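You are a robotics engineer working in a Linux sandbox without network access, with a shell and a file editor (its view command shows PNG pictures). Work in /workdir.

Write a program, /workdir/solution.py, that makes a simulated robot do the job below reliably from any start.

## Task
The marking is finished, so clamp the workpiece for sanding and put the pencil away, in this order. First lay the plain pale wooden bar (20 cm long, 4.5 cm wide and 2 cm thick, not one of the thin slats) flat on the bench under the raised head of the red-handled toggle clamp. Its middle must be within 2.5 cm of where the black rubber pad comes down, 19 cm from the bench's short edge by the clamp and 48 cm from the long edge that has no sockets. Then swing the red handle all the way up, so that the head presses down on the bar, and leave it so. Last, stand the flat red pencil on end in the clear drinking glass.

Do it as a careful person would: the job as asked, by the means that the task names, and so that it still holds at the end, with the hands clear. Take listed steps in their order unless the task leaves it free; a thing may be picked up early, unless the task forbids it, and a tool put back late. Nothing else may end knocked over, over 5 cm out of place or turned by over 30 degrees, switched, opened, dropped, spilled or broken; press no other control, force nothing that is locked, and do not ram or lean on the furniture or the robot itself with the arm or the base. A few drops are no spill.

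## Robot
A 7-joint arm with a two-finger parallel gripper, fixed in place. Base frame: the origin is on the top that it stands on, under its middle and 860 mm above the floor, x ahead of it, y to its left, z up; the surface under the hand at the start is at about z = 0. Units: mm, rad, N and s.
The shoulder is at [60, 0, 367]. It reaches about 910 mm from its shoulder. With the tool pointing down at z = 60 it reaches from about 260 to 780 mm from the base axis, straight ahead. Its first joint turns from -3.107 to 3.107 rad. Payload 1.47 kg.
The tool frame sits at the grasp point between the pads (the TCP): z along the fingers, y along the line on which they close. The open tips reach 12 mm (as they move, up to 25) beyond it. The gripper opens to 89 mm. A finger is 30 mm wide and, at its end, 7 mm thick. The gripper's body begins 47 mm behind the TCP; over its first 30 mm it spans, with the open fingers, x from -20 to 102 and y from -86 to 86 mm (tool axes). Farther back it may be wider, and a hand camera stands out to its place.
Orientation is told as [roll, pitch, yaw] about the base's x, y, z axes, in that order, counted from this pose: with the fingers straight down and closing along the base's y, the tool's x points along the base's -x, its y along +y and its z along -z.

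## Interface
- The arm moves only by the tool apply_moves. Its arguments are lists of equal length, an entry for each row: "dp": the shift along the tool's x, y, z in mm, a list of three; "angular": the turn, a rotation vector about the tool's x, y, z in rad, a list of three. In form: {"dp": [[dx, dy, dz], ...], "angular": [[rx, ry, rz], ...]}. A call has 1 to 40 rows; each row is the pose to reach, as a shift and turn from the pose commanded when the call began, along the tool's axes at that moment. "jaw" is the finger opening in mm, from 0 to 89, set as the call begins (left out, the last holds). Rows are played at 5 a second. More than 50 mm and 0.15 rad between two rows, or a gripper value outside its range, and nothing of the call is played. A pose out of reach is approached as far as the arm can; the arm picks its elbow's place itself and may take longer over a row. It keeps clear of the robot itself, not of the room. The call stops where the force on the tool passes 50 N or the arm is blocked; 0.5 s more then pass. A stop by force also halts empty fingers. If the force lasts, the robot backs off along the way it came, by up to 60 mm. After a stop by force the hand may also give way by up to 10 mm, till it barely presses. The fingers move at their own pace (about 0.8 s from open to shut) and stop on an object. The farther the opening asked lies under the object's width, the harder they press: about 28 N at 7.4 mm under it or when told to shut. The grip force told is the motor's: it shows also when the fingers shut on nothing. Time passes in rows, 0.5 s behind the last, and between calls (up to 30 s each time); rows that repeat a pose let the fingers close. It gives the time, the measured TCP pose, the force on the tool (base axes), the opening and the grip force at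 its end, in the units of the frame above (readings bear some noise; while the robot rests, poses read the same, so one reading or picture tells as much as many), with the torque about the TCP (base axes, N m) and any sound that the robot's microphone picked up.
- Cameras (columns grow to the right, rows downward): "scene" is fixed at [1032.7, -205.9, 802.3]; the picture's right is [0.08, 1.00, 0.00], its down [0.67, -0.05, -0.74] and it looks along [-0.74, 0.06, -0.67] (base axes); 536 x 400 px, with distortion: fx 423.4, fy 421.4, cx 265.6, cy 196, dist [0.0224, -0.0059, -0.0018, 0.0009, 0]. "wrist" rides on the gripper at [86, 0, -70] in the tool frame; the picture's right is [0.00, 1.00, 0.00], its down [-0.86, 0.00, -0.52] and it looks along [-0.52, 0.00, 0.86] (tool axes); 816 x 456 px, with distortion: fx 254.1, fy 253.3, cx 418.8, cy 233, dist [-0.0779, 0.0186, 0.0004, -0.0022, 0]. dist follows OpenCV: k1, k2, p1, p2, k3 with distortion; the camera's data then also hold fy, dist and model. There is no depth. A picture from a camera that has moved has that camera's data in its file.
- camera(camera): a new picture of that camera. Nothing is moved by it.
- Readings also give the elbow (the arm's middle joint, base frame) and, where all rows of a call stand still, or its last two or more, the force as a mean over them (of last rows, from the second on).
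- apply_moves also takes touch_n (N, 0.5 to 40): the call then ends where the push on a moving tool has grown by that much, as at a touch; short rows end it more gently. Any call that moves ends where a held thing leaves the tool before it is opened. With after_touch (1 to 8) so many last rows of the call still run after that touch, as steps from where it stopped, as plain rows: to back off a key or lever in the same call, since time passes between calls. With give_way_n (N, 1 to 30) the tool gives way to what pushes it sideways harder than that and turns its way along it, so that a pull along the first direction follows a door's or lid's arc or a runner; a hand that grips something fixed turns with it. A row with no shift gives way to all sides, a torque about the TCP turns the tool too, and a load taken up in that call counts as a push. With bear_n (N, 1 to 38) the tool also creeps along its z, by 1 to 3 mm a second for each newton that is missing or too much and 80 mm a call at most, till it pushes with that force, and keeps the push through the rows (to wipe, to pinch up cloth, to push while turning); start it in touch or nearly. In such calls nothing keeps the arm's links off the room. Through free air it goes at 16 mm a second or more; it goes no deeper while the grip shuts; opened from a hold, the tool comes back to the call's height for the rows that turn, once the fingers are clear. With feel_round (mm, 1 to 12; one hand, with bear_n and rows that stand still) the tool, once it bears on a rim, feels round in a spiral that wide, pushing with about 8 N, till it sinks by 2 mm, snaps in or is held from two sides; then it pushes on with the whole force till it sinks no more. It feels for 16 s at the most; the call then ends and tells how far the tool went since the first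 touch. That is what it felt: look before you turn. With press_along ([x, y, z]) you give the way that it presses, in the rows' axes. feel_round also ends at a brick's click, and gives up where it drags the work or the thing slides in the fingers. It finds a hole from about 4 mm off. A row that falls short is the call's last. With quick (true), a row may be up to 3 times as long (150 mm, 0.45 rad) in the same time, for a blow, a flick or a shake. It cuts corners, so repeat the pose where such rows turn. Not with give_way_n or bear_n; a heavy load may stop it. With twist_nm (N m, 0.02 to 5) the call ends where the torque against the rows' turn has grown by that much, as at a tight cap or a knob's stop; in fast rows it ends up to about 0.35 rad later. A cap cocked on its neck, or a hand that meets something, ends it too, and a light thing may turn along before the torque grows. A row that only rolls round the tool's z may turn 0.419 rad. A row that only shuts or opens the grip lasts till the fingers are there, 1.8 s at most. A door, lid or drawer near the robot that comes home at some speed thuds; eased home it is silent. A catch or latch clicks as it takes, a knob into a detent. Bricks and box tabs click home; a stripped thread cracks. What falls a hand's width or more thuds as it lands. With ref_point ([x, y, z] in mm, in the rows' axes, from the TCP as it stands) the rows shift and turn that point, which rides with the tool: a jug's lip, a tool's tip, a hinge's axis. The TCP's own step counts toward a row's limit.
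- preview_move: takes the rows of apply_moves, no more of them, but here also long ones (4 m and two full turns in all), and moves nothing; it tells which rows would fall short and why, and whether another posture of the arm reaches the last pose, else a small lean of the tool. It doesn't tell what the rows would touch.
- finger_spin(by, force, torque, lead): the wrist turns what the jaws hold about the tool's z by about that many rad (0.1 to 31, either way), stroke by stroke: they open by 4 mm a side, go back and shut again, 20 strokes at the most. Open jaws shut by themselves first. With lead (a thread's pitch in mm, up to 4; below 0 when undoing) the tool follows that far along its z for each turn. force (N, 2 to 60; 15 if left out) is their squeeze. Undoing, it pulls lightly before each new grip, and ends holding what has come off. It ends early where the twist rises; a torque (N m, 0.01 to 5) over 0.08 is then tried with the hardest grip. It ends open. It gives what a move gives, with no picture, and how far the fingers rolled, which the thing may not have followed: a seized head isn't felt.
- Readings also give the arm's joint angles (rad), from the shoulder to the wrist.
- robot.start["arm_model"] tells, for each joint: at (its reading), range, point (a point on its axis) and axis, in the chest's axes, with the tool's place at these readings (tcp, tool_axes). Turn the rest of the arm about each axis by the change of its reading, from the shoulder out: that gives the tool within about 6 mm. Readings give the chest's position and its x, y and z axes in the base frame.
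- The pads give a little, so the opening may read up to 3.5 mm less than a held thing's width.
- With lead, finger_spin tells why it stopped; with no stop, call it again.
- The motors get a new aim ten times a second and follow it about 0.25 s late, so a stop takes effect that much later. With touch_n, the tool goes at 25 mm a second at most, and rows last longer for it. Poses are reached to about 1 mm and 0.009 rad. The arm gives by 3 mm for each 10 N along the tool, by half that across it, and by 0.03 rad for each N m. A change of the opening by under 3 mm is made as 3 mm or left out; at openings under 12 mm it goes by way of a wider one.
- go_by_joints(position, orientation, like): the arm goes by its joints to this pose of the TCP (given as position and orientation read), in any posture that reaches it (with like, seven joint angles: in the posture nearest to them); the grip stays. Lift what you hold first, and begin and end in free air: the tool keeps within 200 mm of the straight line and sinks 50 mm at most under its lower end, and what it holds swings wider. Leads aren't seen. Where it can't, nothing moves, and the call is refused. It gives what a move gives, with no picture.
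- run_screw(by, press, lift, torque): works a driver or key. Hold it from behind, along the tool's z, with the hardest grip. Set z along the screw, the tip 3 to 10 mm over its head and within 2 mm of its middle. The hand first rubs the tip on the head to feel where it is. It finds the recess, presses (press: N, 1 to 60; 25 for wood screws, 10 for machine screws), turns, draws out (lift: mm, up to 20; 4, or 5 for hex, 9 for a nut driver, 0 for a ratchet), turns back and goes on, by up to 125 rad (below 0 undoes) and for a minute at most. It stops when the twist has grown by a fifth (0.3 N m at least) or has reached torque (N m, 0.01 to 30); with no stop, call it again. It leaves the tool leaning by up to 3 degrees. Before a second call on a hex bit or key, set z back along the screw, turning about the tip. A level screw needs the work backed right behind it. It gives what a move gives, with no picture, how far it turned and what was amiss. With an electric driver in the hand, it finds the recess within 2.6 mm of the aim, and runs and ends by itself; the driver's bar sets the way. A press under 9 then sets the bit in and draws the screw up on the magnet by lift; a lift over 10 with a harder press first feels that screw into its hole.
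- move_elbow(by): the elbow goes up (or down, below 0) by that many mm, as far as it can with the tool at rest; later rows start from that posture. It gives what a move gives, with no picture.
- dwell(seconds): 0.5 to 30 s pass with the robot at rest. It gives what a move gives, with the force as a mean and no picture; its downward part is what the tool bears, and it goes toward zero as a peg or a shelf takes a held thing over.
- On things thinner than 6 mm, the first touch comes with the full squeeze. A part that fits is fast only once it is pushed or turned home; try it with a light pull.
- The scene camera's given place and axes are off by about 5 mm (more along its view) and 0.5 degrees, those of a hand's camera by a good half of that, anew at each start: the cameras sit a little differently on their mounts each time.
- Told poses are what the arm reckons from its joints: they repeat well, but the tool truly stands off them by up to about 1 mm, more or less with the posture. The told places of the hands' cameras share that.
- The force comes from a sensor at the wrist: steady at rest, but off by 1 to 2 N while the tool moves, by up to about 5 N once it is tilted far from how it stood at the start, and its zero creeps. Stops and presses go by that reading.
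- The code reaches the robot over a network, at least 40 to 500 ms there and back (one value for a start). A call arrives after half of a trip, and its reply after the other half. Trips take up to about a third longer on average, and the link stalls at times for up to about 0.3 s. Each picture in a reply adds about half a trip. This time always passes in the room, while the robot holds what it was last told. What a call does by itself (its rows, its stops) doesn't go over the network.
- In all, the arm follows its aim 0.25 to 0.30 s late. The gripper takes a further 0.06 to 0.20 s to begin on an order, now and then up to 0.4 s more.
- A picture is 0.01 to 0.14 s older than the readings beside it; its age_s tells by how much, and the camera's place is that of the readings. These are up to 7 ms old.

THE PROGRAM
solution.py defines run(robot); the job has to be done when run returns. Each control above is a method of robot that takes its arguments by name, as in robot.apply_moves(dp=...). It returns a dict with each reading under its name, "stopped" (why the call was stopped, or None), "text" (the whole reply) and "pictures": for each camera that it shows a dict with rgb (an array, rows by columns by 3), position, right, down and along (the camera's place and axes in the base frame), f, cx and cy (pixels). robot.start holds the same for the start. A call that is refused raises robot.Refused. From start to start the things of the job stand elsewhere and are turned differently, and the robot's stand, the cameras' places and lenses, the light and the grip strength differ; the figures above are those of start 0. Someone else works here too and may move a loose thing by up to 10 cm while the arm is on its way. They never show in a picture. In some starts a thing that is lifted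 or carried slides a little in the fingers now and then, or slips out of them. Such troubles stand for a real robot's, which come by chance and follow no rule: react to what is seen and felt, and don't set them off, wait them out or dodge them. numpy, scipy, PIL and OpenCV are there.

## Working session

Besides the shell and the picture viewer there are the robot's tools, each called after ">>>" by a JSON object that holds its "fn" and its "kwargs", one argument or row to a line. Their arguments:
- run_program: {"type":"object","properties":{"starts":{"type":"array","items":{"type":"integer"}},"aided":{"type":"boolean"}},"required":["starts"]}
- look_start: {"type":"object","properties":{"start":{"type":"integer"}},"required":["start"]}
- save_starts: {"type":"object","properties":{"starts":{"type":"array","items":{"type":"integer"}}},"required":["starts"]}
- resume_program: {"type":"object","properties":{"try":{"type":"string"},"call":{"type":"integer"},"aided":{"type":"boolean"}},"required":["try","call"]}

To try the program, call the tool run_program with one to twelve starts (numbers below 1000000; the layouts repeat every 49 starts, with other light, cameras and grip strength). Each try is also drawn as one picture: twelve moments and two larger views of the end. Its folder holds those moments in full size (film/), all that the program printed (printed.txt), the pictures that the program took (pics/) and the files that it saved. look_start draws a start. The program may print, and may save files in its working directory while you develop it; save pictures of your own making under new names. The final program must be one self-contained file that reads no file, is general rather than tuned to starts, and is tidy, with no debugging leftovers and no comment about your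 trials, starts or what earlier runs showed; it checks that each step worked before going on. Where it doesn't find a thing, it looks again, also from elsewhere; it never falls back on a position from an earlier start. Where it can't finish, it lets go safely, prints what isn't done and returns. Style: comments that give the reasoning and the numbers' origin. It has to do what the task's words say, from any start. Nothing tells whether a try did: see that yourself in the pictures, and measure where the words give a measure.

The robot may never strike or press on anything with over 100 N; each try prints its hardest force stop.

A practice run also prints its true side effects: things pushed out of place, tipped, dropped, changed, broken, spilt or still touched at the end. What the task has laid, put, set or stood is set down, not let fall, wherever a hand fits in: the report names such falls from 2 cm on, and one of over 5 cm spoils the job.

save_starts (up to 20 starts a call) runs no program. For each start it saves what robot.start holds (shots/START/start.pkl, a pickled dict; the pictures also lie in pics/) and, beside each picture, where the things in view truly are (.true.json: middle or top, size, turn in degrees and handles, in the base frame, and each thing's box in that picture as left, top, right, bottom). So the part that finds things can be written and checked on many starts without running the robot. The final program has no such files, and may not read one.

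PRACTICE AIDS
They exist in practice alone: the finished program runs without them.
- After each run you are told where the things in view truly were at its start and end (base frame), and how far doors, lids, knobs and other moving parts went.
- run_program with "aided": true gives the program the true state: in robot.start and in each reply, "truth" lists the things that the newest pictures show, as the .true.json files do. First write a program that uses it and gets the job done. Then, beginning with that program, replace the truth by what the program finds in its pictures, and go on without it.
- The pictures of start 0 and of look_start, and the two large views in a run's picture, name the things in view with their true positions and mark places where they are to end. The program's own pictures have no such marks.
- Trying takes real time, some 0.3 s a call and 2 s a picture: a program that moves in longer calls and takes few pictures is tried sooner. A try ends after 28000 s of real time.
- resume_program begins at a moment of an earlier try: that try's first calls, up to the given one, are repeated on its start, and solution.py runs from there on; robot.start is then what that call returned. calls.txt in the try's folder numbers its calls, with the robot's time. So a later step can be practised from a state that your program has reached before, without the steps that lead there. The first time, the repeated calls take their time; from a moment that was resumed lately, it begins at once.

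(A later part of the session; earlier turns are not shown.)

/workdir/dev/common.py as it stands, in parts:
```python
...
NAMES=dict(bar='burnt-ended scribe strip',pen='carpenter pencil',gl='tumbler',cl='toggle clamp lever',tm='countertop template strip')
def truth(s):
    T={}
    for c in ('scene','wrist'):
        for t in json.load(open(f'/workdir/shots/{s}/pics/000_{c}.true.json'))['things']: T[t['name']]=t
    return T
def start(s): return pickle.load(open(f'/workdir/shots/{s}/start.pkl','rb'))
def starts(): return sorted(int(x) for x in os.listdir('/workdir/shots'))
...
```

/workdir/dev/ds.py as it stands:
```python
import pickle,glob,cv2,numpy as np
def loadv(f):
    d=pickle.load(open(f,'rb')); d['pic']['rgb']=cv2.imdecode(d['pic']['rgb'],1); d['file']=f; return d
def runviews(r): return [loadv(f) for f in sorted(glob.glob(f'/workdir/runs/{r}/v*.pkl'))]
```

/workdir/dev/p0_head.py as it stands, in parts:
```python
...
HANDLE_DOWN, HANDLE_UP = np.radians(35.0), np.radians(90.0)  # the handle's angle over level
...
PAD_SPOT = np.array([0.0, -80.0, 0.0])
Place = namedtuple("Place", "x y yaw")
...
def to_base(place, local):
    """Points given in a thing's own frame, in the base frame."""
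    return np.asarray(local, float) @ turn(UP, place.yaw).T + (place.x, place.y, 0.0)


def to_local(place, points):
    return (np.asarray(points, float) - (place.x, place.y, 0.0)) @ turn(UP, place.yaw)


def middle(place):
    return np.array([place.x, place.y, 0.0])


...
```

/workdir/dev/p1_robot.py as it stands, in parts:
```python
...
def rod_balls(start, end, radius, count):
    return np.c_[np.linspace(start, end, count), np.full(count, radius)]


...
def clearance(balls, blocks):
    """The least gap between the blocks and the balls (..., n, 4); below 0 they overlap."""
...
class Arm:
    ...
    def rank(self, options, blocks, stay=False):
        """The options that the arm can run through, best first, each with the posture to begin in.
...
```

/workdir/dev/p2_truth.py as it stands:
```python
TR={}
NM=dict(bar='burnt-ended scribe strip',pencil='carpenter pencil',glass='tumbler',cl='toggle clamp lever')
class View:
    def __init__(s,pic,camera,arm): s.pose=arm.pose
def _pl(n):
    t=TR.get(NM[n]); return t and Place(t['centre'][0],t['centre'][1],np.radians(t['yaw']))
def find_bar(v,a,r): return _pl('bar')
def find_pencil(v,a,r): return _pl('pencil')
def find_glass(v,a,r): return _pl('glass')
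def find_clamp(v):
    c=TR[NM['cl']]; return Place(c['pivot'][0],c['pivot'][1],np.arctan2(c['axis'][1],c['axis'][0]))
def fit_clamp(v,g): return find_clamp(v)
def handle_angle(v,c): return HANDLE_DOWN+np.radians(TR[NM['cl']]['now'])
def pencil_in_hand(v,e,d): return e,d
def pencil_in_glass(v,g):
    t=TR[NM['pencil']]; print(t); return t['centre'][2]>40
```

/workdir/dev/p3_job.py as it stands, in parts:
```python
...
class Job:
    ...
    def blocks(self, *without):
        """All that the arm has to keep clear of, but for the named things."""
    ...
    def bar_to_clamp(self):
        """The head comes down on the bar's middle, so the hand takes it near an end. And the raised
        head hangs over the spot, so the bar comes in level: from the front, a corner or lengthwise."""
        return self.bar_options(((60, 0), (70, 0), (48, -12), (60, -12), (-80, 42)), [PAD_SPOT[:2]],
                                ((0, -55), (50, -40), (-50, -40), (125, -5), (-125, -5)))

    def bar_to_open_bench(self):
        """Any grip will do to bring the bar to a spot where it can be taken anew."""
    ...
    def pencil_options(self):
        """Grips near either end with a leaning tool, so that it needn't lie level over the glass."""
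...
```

View /workdir/dev/a.png

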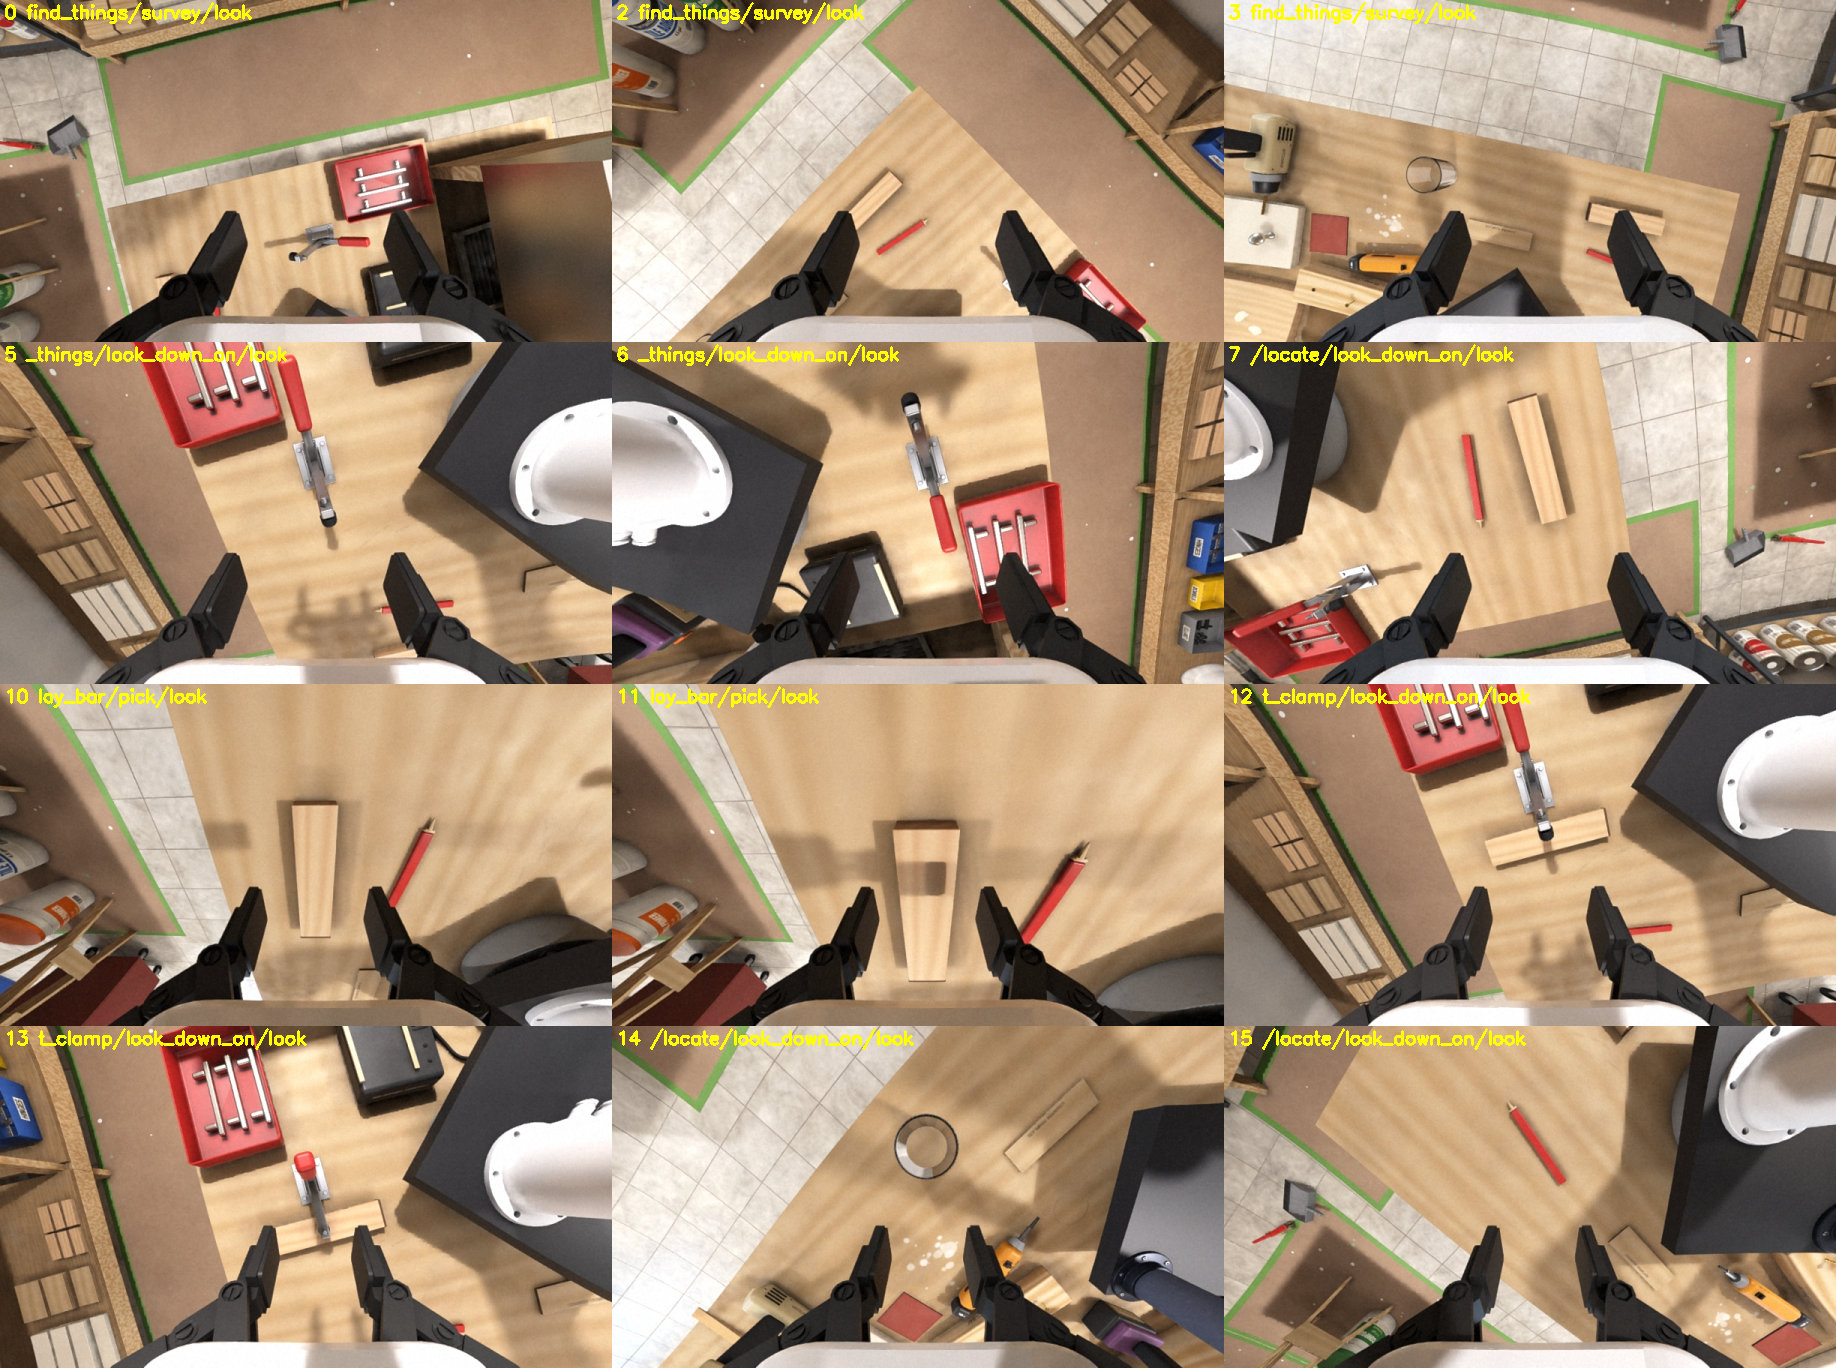

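View /workdir/dev/b.png

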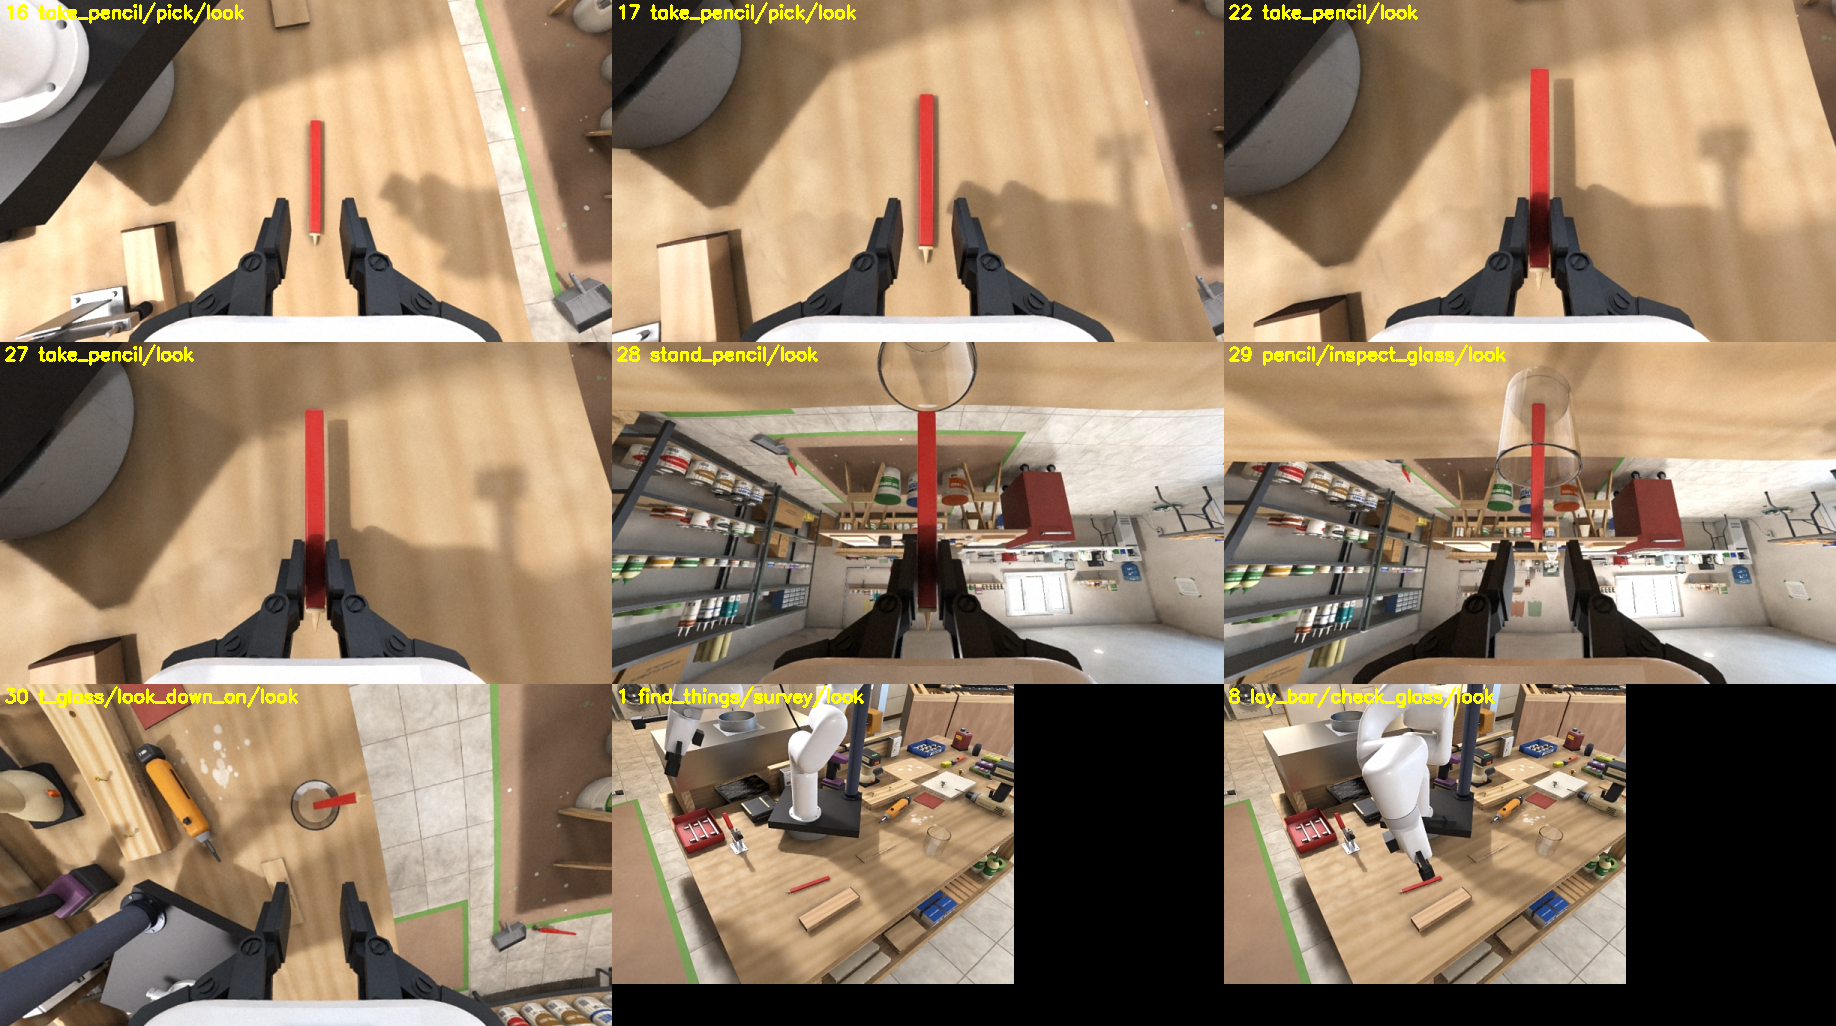

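```bash
cd /workdir/dev; python -c "
from ds import *; from common import *
for r in ['006_start0','006_start2','007_start1','007_start8','007_start14','007_start15','007_start22','007_start25']:
    V=runviews(r); last={}
    print(r)
    for i,v in enumerate(V):
        for k in ('bar','pen','gl'):
            t=v['truth'].get(NAMES[k])
            if t:
                c=(*t['centre'],t['yaw'],t.get('tilt'))
                if k not in last or np.abs(np.array(c[:4])-last[k][:4]).max()>3: print('  ',i,v['stack'][-30:],k,c)
                last[k]=c
"; for s in 22 25; do grep "stand_pencil" ../runs/007_start$s/log.txt | grep -v travel | cut -c1-170; done; cat t_plan.py
```

```text
006_start0
   0 find_things/survey/look bar (291.0, 16.0, 10.0, -45.0, 0)
   0 find_things/survey/look pen (423.0, -320.0, 4.0, 45.0, 0)
   0 find_things/survey/look gl (528.0, -474.0, 46.0, 125.0, 0)
   12 nspect_clamp/look_down_on/look bar (241.0, 184.0, 10.0, -45.0, 0)
   18 take_pencil/look pen (422.0, -320.0, 24.0, 45.0, 0)
   19 stand_pencil/look pen (538.0, -493.0, 198.0, 121.0, 80)
   20 tand_pencil/inspect_glass/look pen (539.0, -499.0, 80.0, 111.0, 67)
006_start2
   0 find_things/survey/look bar (313.0, -370.0, 10.0, 180.0, 0)
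   0 find_things/survey/look pen (630.0, 25.0, 4.0, -138.0, 0)
   0 find_things/survey/look gl (238.0, -104.0, 46.0, -57.0, 0)
   17 lay_bar/pick/look bar (358.0, -410.0, 10.0, 179.0, 0)
   18 y_bar/locate/look_down_on/look bar (363.0, -415.0, 10.0, 179.0, 0)
   23 y_bar/locate/look_down_on/look bar (646.0, -320.0, 10.0, 57.0, 0)
   28 nspect_clamp/look_down_on/look bar (761.0, -300.0, 10.0, 0.0, 0)
   34 take_pencil/look pen (629.0, 25.0, 24.0, -138.0, 0)
   35 stand_pencil/look pen (216.0, -110.0, 197.0, -165.0, 82)
   36 tand_pencil/inspect_glass/look pen (210.0, -108.0, 82.0, -174.0, 70)
007_start1
   0 find_things/survey/look bar (472.0, 184.0, 10.0, -135.0, 0)
   0 find_things/survey/look pen (508.0, 525.0, 4.0, -60.0, 0)
   0 find_things/survey/look gl (320.0, 277.0, 46.0, -111.0, 0)
   12 nspect_clamp/look_down_on/look bar (679.0, 255.0, 10.0, -135.0, 0)
   17 take_pencil/pick/look pen (562.0, 544.0, 4.0, -58.0, 0)
   18 encil/locate/look_down_on/look pen (590.0, 554.0, 4.0, -60.0, 0)
007_start8
   0 find_things/survey/look bar (416.0, 149.0, 10.0, 135.0, 0)
   0 find_things/survey/look pen (330.0, 71.0, 4.0, -55.0, 0)
   0 find_things/survey/look gl (86.0, 499.0, 46.0, -52.0, 0)
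   12 nspect_clamp/look_down_on/look bar (256.0, -184.0, 10.0, 135.0, 0)
   18 encil/locate/look_down_on/look pen (276.0, 91.0, 4.0, -55.0, 0)
   22 take_pencil/look pen (276.0, 91.0, 24.0, -55.0, 0)
   23 encil/locate/look_down_on/look pen (277.0, 91.0, 4.0, -55.0, 0)
   27 take_pencil/look pen (277.0, 91.0, 23.0, -55.0, 0)
   28 stand_pencil/look pen (101.0, 513.0, 197.0, 46.0, 79)
   29 tand_pencil/inspect_glass/look pen (106.0, 517.0, 80.0, 42.0, 67)
007_start14
   0 find_things/survey/look bar (445.0, -111.0, 10.0, -90.0, 0)
   0 find_things/survey/look pen (196.0, -294.0, 4.0, 66.0, 0)
   0 find_things/survey/look gl (10.0, -439.0, 46.0, -67.0, 0)
   12 nspect_clamp/look_down_on/look bar (281.0, -140.0, 10.0, -90.0, 0)
   17 lay_bar/pick/look bar (267.0, -218.0, 10.0, -90.0, 0)
   18 y_bar/locate/look_down_on/look bar (266.0, -229.0, 10.0, -90.0, 0)
   23 y_bar/locate/look_down_on/look bar (275.0, -179.0, 10.0, -90.0, 0)
   28 nspect_clamp/look_down_on/look bar (301.0, 10.0, 10.0, -90.0, 0)
   34 take_pencil/look pen (196.0, -294.0, 24.0, 66.0, 0)
   35 stand_pencil/look pen (-11.0, -433.0, 199.0, -15.0, 81)
   36 tand_pencil/inspect_glass/look pen (-18.0, -432.0, 83.0, -15.0, 74)
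007_start15
   0 find_things/survey/look bar (656.0, 426.0, 10.0, -135.0, 0)
   0 find_things/survey/look pen (492.0, 408.0, 4.0, -92.0, 0)
   0 find_things/survey/look gl (235.0, 249.0, 46.0, -63.0, 0)
   12 y_bar/locate/look_down_on/look bar (668.0, 408.0, 10.0, -131.0, 0)
   17 nspect_clamp/look_down_on/look bar (750.0, 255.0, 10.0, -135.0, 0)
   23 encil/locate/look_down_on/look pen (437.0, 438.0, 4.0, -92.0, 0)
   27 take_pencil/look pen (436.0, 438.0, 24.0, -92.0, 0)
   28 stand_pencil/look pen (212.0, 244.0, 198.0, -162.0, 83)
   29 tand_pencil/inspect_glass/look pen (206.0, 240.0, 83.0, -162.0, 76)
007_start22
   0 find_things/survey/look bar (342.0, 29.0, 10.0, -45.0, 0)
   0 find_things/survey/look pen (404.0, 116.0, 4.0, 67.0, 0)
   0 find_things/survey/look gl (577.0, -424.0, 46.0, -170.0, 0)
   11 lay_bar/pick/look bar (275.0, 60.0, 10.0, -45.0, 0)
   17 nspect_clamp/look_down_on/look bar (276.0, 219.0, 10.0, -45.0, 0)
   23 take_pencil/look pen (404.0, 116.0, 24.0, 67.0, 0)
   24 stand_pencil/look pen (591.0, -438.0, 200.0, -45.0, 78)
   25 tand_pencil/inspect_glass/look pen (587.0, -436.0, 71.0, -51.0, 52)
007_start25
   0 find_things/survey/look bar (330.0, -678.0, 10.0, 135.0, 0)
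   0 find_things/survey/look pen (444.0, -485.0, 4.0, -82.0, 0)
   0 find_things/survey/look gl (18.0, -193.0, 46.0, -133.0, 0)
   12 nspect_clamp/look_down_on/look bar (184.0, -680.0, 10.0, 135.0, 0)
   18 take_pencil/look pen (444.0, -485.0, 24.0, -82.0, 0)
   19 stand_pencil/look pen (13.0, -174.0, 198.0, -76.0, 78)
   20 tand_pencil/inspect_glass/look pen (13.0, -178.0, 72.0, -66.0, 52)
  #96 stand_pencil/look PIC v024 wrist
  #97 stand_pencil apply t=165.1 p=[578.9, -426.7, 244.2] F=[0.3, 1.6, -1.5] w=14.0 q=[-0.3, 0.5, -0.3, 1.9, 0.8, -0.1, 2.6]  
  #98 stand_pencil/feel_down apply t=174.0 p=[579.5, -426.7, 164.3] F=[0.5, 1.5, -1.4] w=14.0 q=[-0.7, 0.7, 0.1, 1.9, 0.8, -0.3, 2.5]  
  #99 stand_pencil/feel_down apply t=178.4 p=[579.2, -426.8, 136.2] F=[1.0, 1.3, -0.8] w=14.0 q=[-0.7, 0.8, 0.2, 1.9, 0.7, -0.4, 2.5]  stopped in row 18: the force on the
  #100 stand_pencil/set_jaw apply t=179.8 p=[579.2, -426.8, 136.1] F=[0.8, 1.5, -1.3] w=34.0 q=[-0.7, 0.8, 0.2, 1.9, 0.7, -0.4, 2.5]  
  #101 stand_pencil apply t=182.5 p=[544.7, -392.7, 187.4] F=[0.5, 1.6, -1.3] w=34.0 q=[-0.7, 0.5, 0.3, 2.1, 0.8, -0.4, 2.5]  
  #102 stand_pencil/inspect_glass/look PIC v025 wrist
  #105 stand_pencil/inspect_glass/look_down_on/look PIC v026 wrist
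  #84 stand_pencil/look PIC v019 wrist
  #85 stand_pencil apply t=130.7 p=[16.3, -189.7, 242.7] F=[-0.3, 0.4, -1.8] w=14.0 q=[-1.4, -0.2, -0.2, 2.5, -0.2, 1.5, -0.2]  
  #86 stand_pencil/feel_down apply t=139.4 p=[16.4, -189.7, 163.6] F=[-0.2, 0.4, -1.5] w=14.0 q=[-1.4, 0.0, -0.2, 2.6, -0.2, 1.2, -0.1]  
  #87 stand_pencil/feel_down apply t=143.0 p=[16.5, -189.5, 138.5] F=[-0.3, 0.7, -1.4] w=14.0 q=[-1.4, 0.1, -0.2, 2.6, -0.2, 1.2, -0.1]  stopped in row 15: the force on t
  #88 stand_pencil/set_jaw apply t=144.3 p=[16.5, -189.6, 138.4] F=[-0.3, 0.5, -1.5] w=34.0 q=[-1.4, 0.1, -0.2, 2.6, -0.2, 1.2, -0.1]  
  #89 stand_pencil apply t=146.8 p=[28.6, -236.4, 189.6] F=[-0.3, 0.6, -1.7] w=34.0 q=[-1.3, 0.1, -0.2, 2.4, -0.1, 1.4, -0.2]  
  #90 stand_pencil/inspect_glass/look PIC v020 wrist
  #94 stand_pencil/inspect_glass/look_down_on/look PIC v021 wrist
import time,sys
exec(''.join(open('/workdir/dev/'+f).read() for f in('p0_head.py','p1_robot.py','p2_truth.py','p3_job.py')))
from common import start,truth,starts
class R: pass
for s in [int(x) for x in sys.argv[1:]] or starts():
    r=R(); r.start=start(s); TR.clear(); TR.update(truth(s)); j=Job(r); j.clamp=find_clamp(0)
    for n in j.places: j.places[n]=_pl(n)
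    t=time.time(); rk=j.arm.rank(j.bar_to_clamp(),j.blocks()); out=f'{s} bar {len(rk)} '
    if rk: o=rk[0][0]; g=o.choice[0]; out+=f'{o.cost:.1f} ({g.flip:.0f},{g.offset},{np.degrees(g.lean):.0f}) z{o.choice[1][0][0][2]:.0f} n{len(o.path)} {time.time()-t:.1f}s'
    j.places['bar']=Place(*to_base(j.clamp,PAD_SPOT)[:2],j.clamp.yaw)
    t=time.time(); op=j.swing_options(HANDLE_DOWN,HANDLE_UP); ch=list(itertools.product((100,80),(0,-20,20,-38,38),(-15,10,35,55),(0,20,40,55),(1,-1)))
    op=[o._replace(choice=c) for o,c in zip(op,ch)]; rk=[o for o,_ in j.arm.rank(op,j.blocks())]
    out+=f' | lever {len(rk)} '+(f'{rk[0].cost:.1f} {rk[0].choice} {time.time()-t:.1f}s' if rk else '')
    j.handle=HANDLE_UP; t=time.time(); rk=j.arm.rank(j.pencil_options(),j.blocks()); out+=f' | pen {len(rk)} '
    if rk: o=rk[0][0]; g=o.choice[0]; out+=f'{o.cost:.1f} ({g.flip:.0f},{g.offset},{np.degrees(g.lean):.0f}) {time.time()-t:.1f}s'
    print(out,flush=True)
```

```bash
cd /workdir/dev; cat > t_plan2.py <<'E'
import time,sys
exec(''.join(open('/workdir/dev/'+f).read() for f in('p0_head.py','p1_robot.py','p2_truth.py','p3_job.py')))
from common import start,truth,starts
class R: pass
what=sys.argv[1]
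n=f=0
for s in [int(x) for x in sys.argv[2:]] or starts():
    r=R(); r.start=start(s); TR.clear(); TR.update(truth(s)); j=Job(r); j.clamp=find_clamp(0)
    for k in j.places: j.places[k]=_pl(k)
    if any(v is None for v in j.places.values()): print(s,'missing'); continue
    if what!='bar': j.places['bar']=Place(*to_base(j.clamp,PAD_SPOT)[:2],j.clamp.yaw); j.handle=HANDLE_UP
    p0=j.places[what]; out=np.arctan2(p0.y,p0.x-60); res=[]
    for a in (0,np.pi/2,np.pi,-np.pi/2):
        p=Place(p0.x+95*np.cos(out+a),p0.y+95*np.sin(out+a),p0.yaw); j.places[what]=p
        half=dict(bar=90,pencil=62,glass=0)[what]; rad=dict(bar=22,pencil=7,glass=39)[what]
        balls=rod_balls(to_base(p,(-half,0,10)),to_base(p,(half,0,10)),rad,9)
        u,v,_=to_local(j.clamp,middle(p))
        if clearance(balls,j.blocks(what))<3 or u<-150 or v<-520: continue
        if what=='bar':
            rk=j.arm.rank(j.bar_to_clamp(),j.blocks()); tag=''
            if not rk: rk=j.arm.rank(j.bar_to_open_bench(),j.blocks()); tag='open'
        else: rk=j.arm.rank(j.pencil_options(),j.blocks()); tag=''
        n+=1
        if not rk or rk[0][0].cost>9: f+=not rk; res.append((round(np.degrees(a)),round(np.hypot(p.x-60,p.y)),tag,round(rk[0][0].cost,1) if rk else None))
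    if res: print(s,res,flush=True)
print(what,n,'cases',f,'fail')
E
(python t_plan2.py pencil > /tmp/pp.txt; python t_plan2.py glass > /tmp/pg.txt) & OMP_NUM_THREADS=1 python t_plan2.py bar > /tmp/pb.txt; wait; cat /tmp/pp.txt /tmp/pg.txt /tmp/pb.txt
```

```text
pencil 116 cases 0 fail
3 [(180, 231, '', None)]
7 [(180, 192, '', None)]
32 [(180, 197, '', None)]
glass 110 cases 3 fail
4 [(-90, 450, '', np.float64(9.1))]
18 [(0, 387, '', np.float64(9.9))]
19 [(180, 312, '', np.float64(11.1))]
24 [(0, 470, 'open', None)]
bar 108 cases 1 fail
```

```bash
cd /workdir/dev; tail -42 ../runs/007_start1/log.txt | cut -c1-260 | head -30; cat > t1.py <<'E'
exec(open('t_plan2.py').read().split("what=sys")[0])
r=R(); r.start=start(1); TR.update(truth(1)); j=Job(r); j.clamp=find_clamp(0)
for k in j.places: j.places[k]=_pl(k)
j.places['bar']=Place(*to_base(j.clamp,PAD_SPOT)[:2],j.clamp.yaw); j.handle=HANDLE_UP
j.places['pencil']=Place(590,554,np.radians(-60))
print(to_local(j.clamp,middle(j.places['pencil'])))
op=j.pencil_options(); print([(round(o.cost,1)) for o in op]); print([(o.cost,o.choice,q.round(1)) for o,q in j.arm.rank(op,j.blocks())])
E
python t1.py
```

```text
  #96 take_pencil/locate/look_down_on/begin/travel go_by t=141.2 p=[518.6, 428.8, 272.5] F=[0.1, -0.7, 0.7] w=33.6 q=[0.6, 0.4, 0.1, 1.8, 0.4, 0.7, -1.2]  
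  #97 take_pencil/locate/look_down_on/begin/travel go_by t=142.6 p=[426.5, 320.6, 279.7] F=[-0.2, -0.4, 0.5] w=33.6 q=[0.5, -0.0, 0.1, 2.3, 0.4, 0.7, -1.2]  
  #98 take_pencil/locate/look_down_on/begin/travel go_by t=144.2 p=[319.7, 211.5, 240.1] F=[0.1, -0.5, 0.3] w=33.6 q=[0.5, -0.4, 0.0, 2.8, 0.4, 0.7, -1.3]  
  #99 take_pencil/locate/look_down_on/look PIC v024 wrist
  #100 take_pencil/locate/look_down_on/begin/travel go_by t=146.2 p=[428.0, 320.2, 279.4] F=[0.1, -0.6, 0.3] w=33.6 q=[0.6, -0.0, 0.1, 2.3, 0.4, 0.7, -1.3]  
  #101 take_pencil/locate/look_down_on/begin/travel go_by t=147.7 p=[520.7, 428.0, 272.5] F=[-0.7, -0.4, 0.1] w=33.6 q=[0.6, 0.4, 0.1, 1.8, 0.4, 0.7, -1.2]  
  #102 take_pencil/locate/look_down_on/begin/travel go_by t=149.2 p=[590.1, 514.8, 226.4] F=[-0.3, -0.3, 0.4] w=33.6 q=[0.6, 0.8, 0.1, 1.2, 0.4, 0.8, -1.2]  
  #103 take_pencil/locate/look_down_on/look PIC v025 wrist
  #104 take_pencil/pick/set_jaw apply t=150.8 p=[590.1, 514.6, 226.6] F=[0.2, -0.3, 0.2] w=33.6 q=[0.6, 0.8, 0.1, 1.3, 0.4, 0.8, -1.2]  
take_pencil: no way that is in reach and clear
  #105 take_pencil/locate/look_down_on/begin/travel go_by t=152.4 p=[519.3, 429.1, 272.0] F=[0.2, -0.5, 0.2] w=33.6 q=[0.6, 0.4, 0.1, 1.8, 0.4, 0.7, -1.2]  
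  #106 take_pencil/locate/look_down_on/begin/travel go_by t=153.9 p=[426.6, 320.7, 279.7] F=[0.3, -0.5, 0.3] w=33.6 q=[0.5, -0.0, 0.1, 2.3, 0.4, 0.7, -1.2]  
  #107 take_pencil/locate/look_down_on/begin/travel go_by t=155.5 p=[319.6, 212.0, 239.7] F=[0.2, -0.2, 0.1] w=33.6 q=[0.5, -0.4, 0.0, 2.8, 0.4, 0.7, -1.3]  
  #108 take_pencil/locate/look_down_on/look PIC v026 wrist
  #109 take_pencil/locate/look_down_on/begin/travel go_by t=157.6 p=[427.4, 320.6, 279.3] F=[-0.1, -0.3, 0.3] w=33.6 q=[0.6, -0.0, 0.1, 2.3, 0.4, 0.7, -1.2]  
  #110 take_pencil/locate/look_down_on/begin/travel go_by t=159.0 p=[520.2, 428.6, 272.5] F=[0.4, -0.4, 0.9] w=33.6 q=[0.6, 0.4, 0.1, 1.8, 0.4, 0.8, -1.2]  
  #111 take_pencil/locate/look_down_on/begin/travel go_by t=160.4 p=[589.7, 514.8, 226.1] F=[0.5, -0.8, 0.5] w=33.6 q=[0.6, 0.8, 0.1, 1.2, 0.4, 0.8, -1.2]  
  #112 take_pencil/locate/look_down_on/look PIC v027 wrist
  #113 take_pencil/pick/set_jaw apply t=162.1 p=[589.7, 514.7, 226.2] F=[0.0, -0.8, 0.5] w=33.6 q=[0.6, 0.8, 0.1, 1.3, 0.4, 0.8, -1.2]  
take_pencil: no way that is in reach and clear
  #114 take_pencil/locate/look_down_on/begin/travel go_by t=163.8 p=[520.0, 428.6, 272.3] F=[0.1, -0.4, 0.5] w=33.6 q=[0.6, 0.4, 0.1, 1.8, 0.4, 0.7, -1.2]  
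  #115 take_pencil/locate/look_down_on/begin/travel go_by t=165.2 p=[427.3, 320.7, 279.1] F=[0.0, -0.6, 0.1] w=33.6 q=[0.5, -0.0, 0.1, 2.3, 0.4, 0.7, -1.2]  
  #116 take_pencil/locate/look_down_on/begin/travel go_by t=166.7 p=[319.8, 212.0, 239.8] F=[0.2, -0.3, 0.1] w=33.6 q=[0.5, -0.4, 0.0, 2.8, 0.4, 0.7, -1.3]  
  #117 take_pencil/locate/look_down_on/look PIC v028 wrist
  #118 take_pencil/locate/look_down_on/begin/travel go_by t=168.6 p=[427.6, 320.4, 278.8] F=[0.0, -0.5, 0.0] w=33.6 q=[0.6, -0.0, 0.1, 2.3, 0.4, 0.7, -1.2]  
  #119 take_pencil/locate/look_down_on/begin/travel go_by t=170.0 p=[521.0, 428.0, 272.3] F=[-0.1, -0.6, 0.5] w=33.6 q=[0.6, 0.4, 0.1, 1.8, 0.4, 0.7, -1.2]  
  #120 take_pencil/locate/look_down_on/begin/travel go_by t=171.5 p=[589.7, 514.3, 225.6] F=[-0.4, -1.1, 0.2] w=33.6 q=[0.6, 0.8, 0.1, 1.3, 0.4, 0.8, -1.2]  
  #121 take_pencil/locate/look_down_on/look PIC v029 wrist
  #122 take_pencil/pick/set_jaw apply t=173.1 p=[590.1, 514.2, 226.1] F=[-0.1, -0.6, 0.2] w=33.6 q=[0.6, 0.8, 0.1, 1.3, 0.4, 0.8, -1.2]  
take_pencil: no way that is in reach and clear
[-149.19953083 -354.26049737    0.        ]
[np.float64(2.4), np.float64(3.4), np.float64(2.4), np.float64(3.4), np.float64(1.2), np.float64(2.2), np.float64(1.2), np.float64(2.2), np.float64(1.0), np.float64(2.0), np.float64(1.0), np.float64(2.0), np.float64(1.2), np.float64(2.2), np.float64(1.2), np.float64(2.2)]
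[]
```

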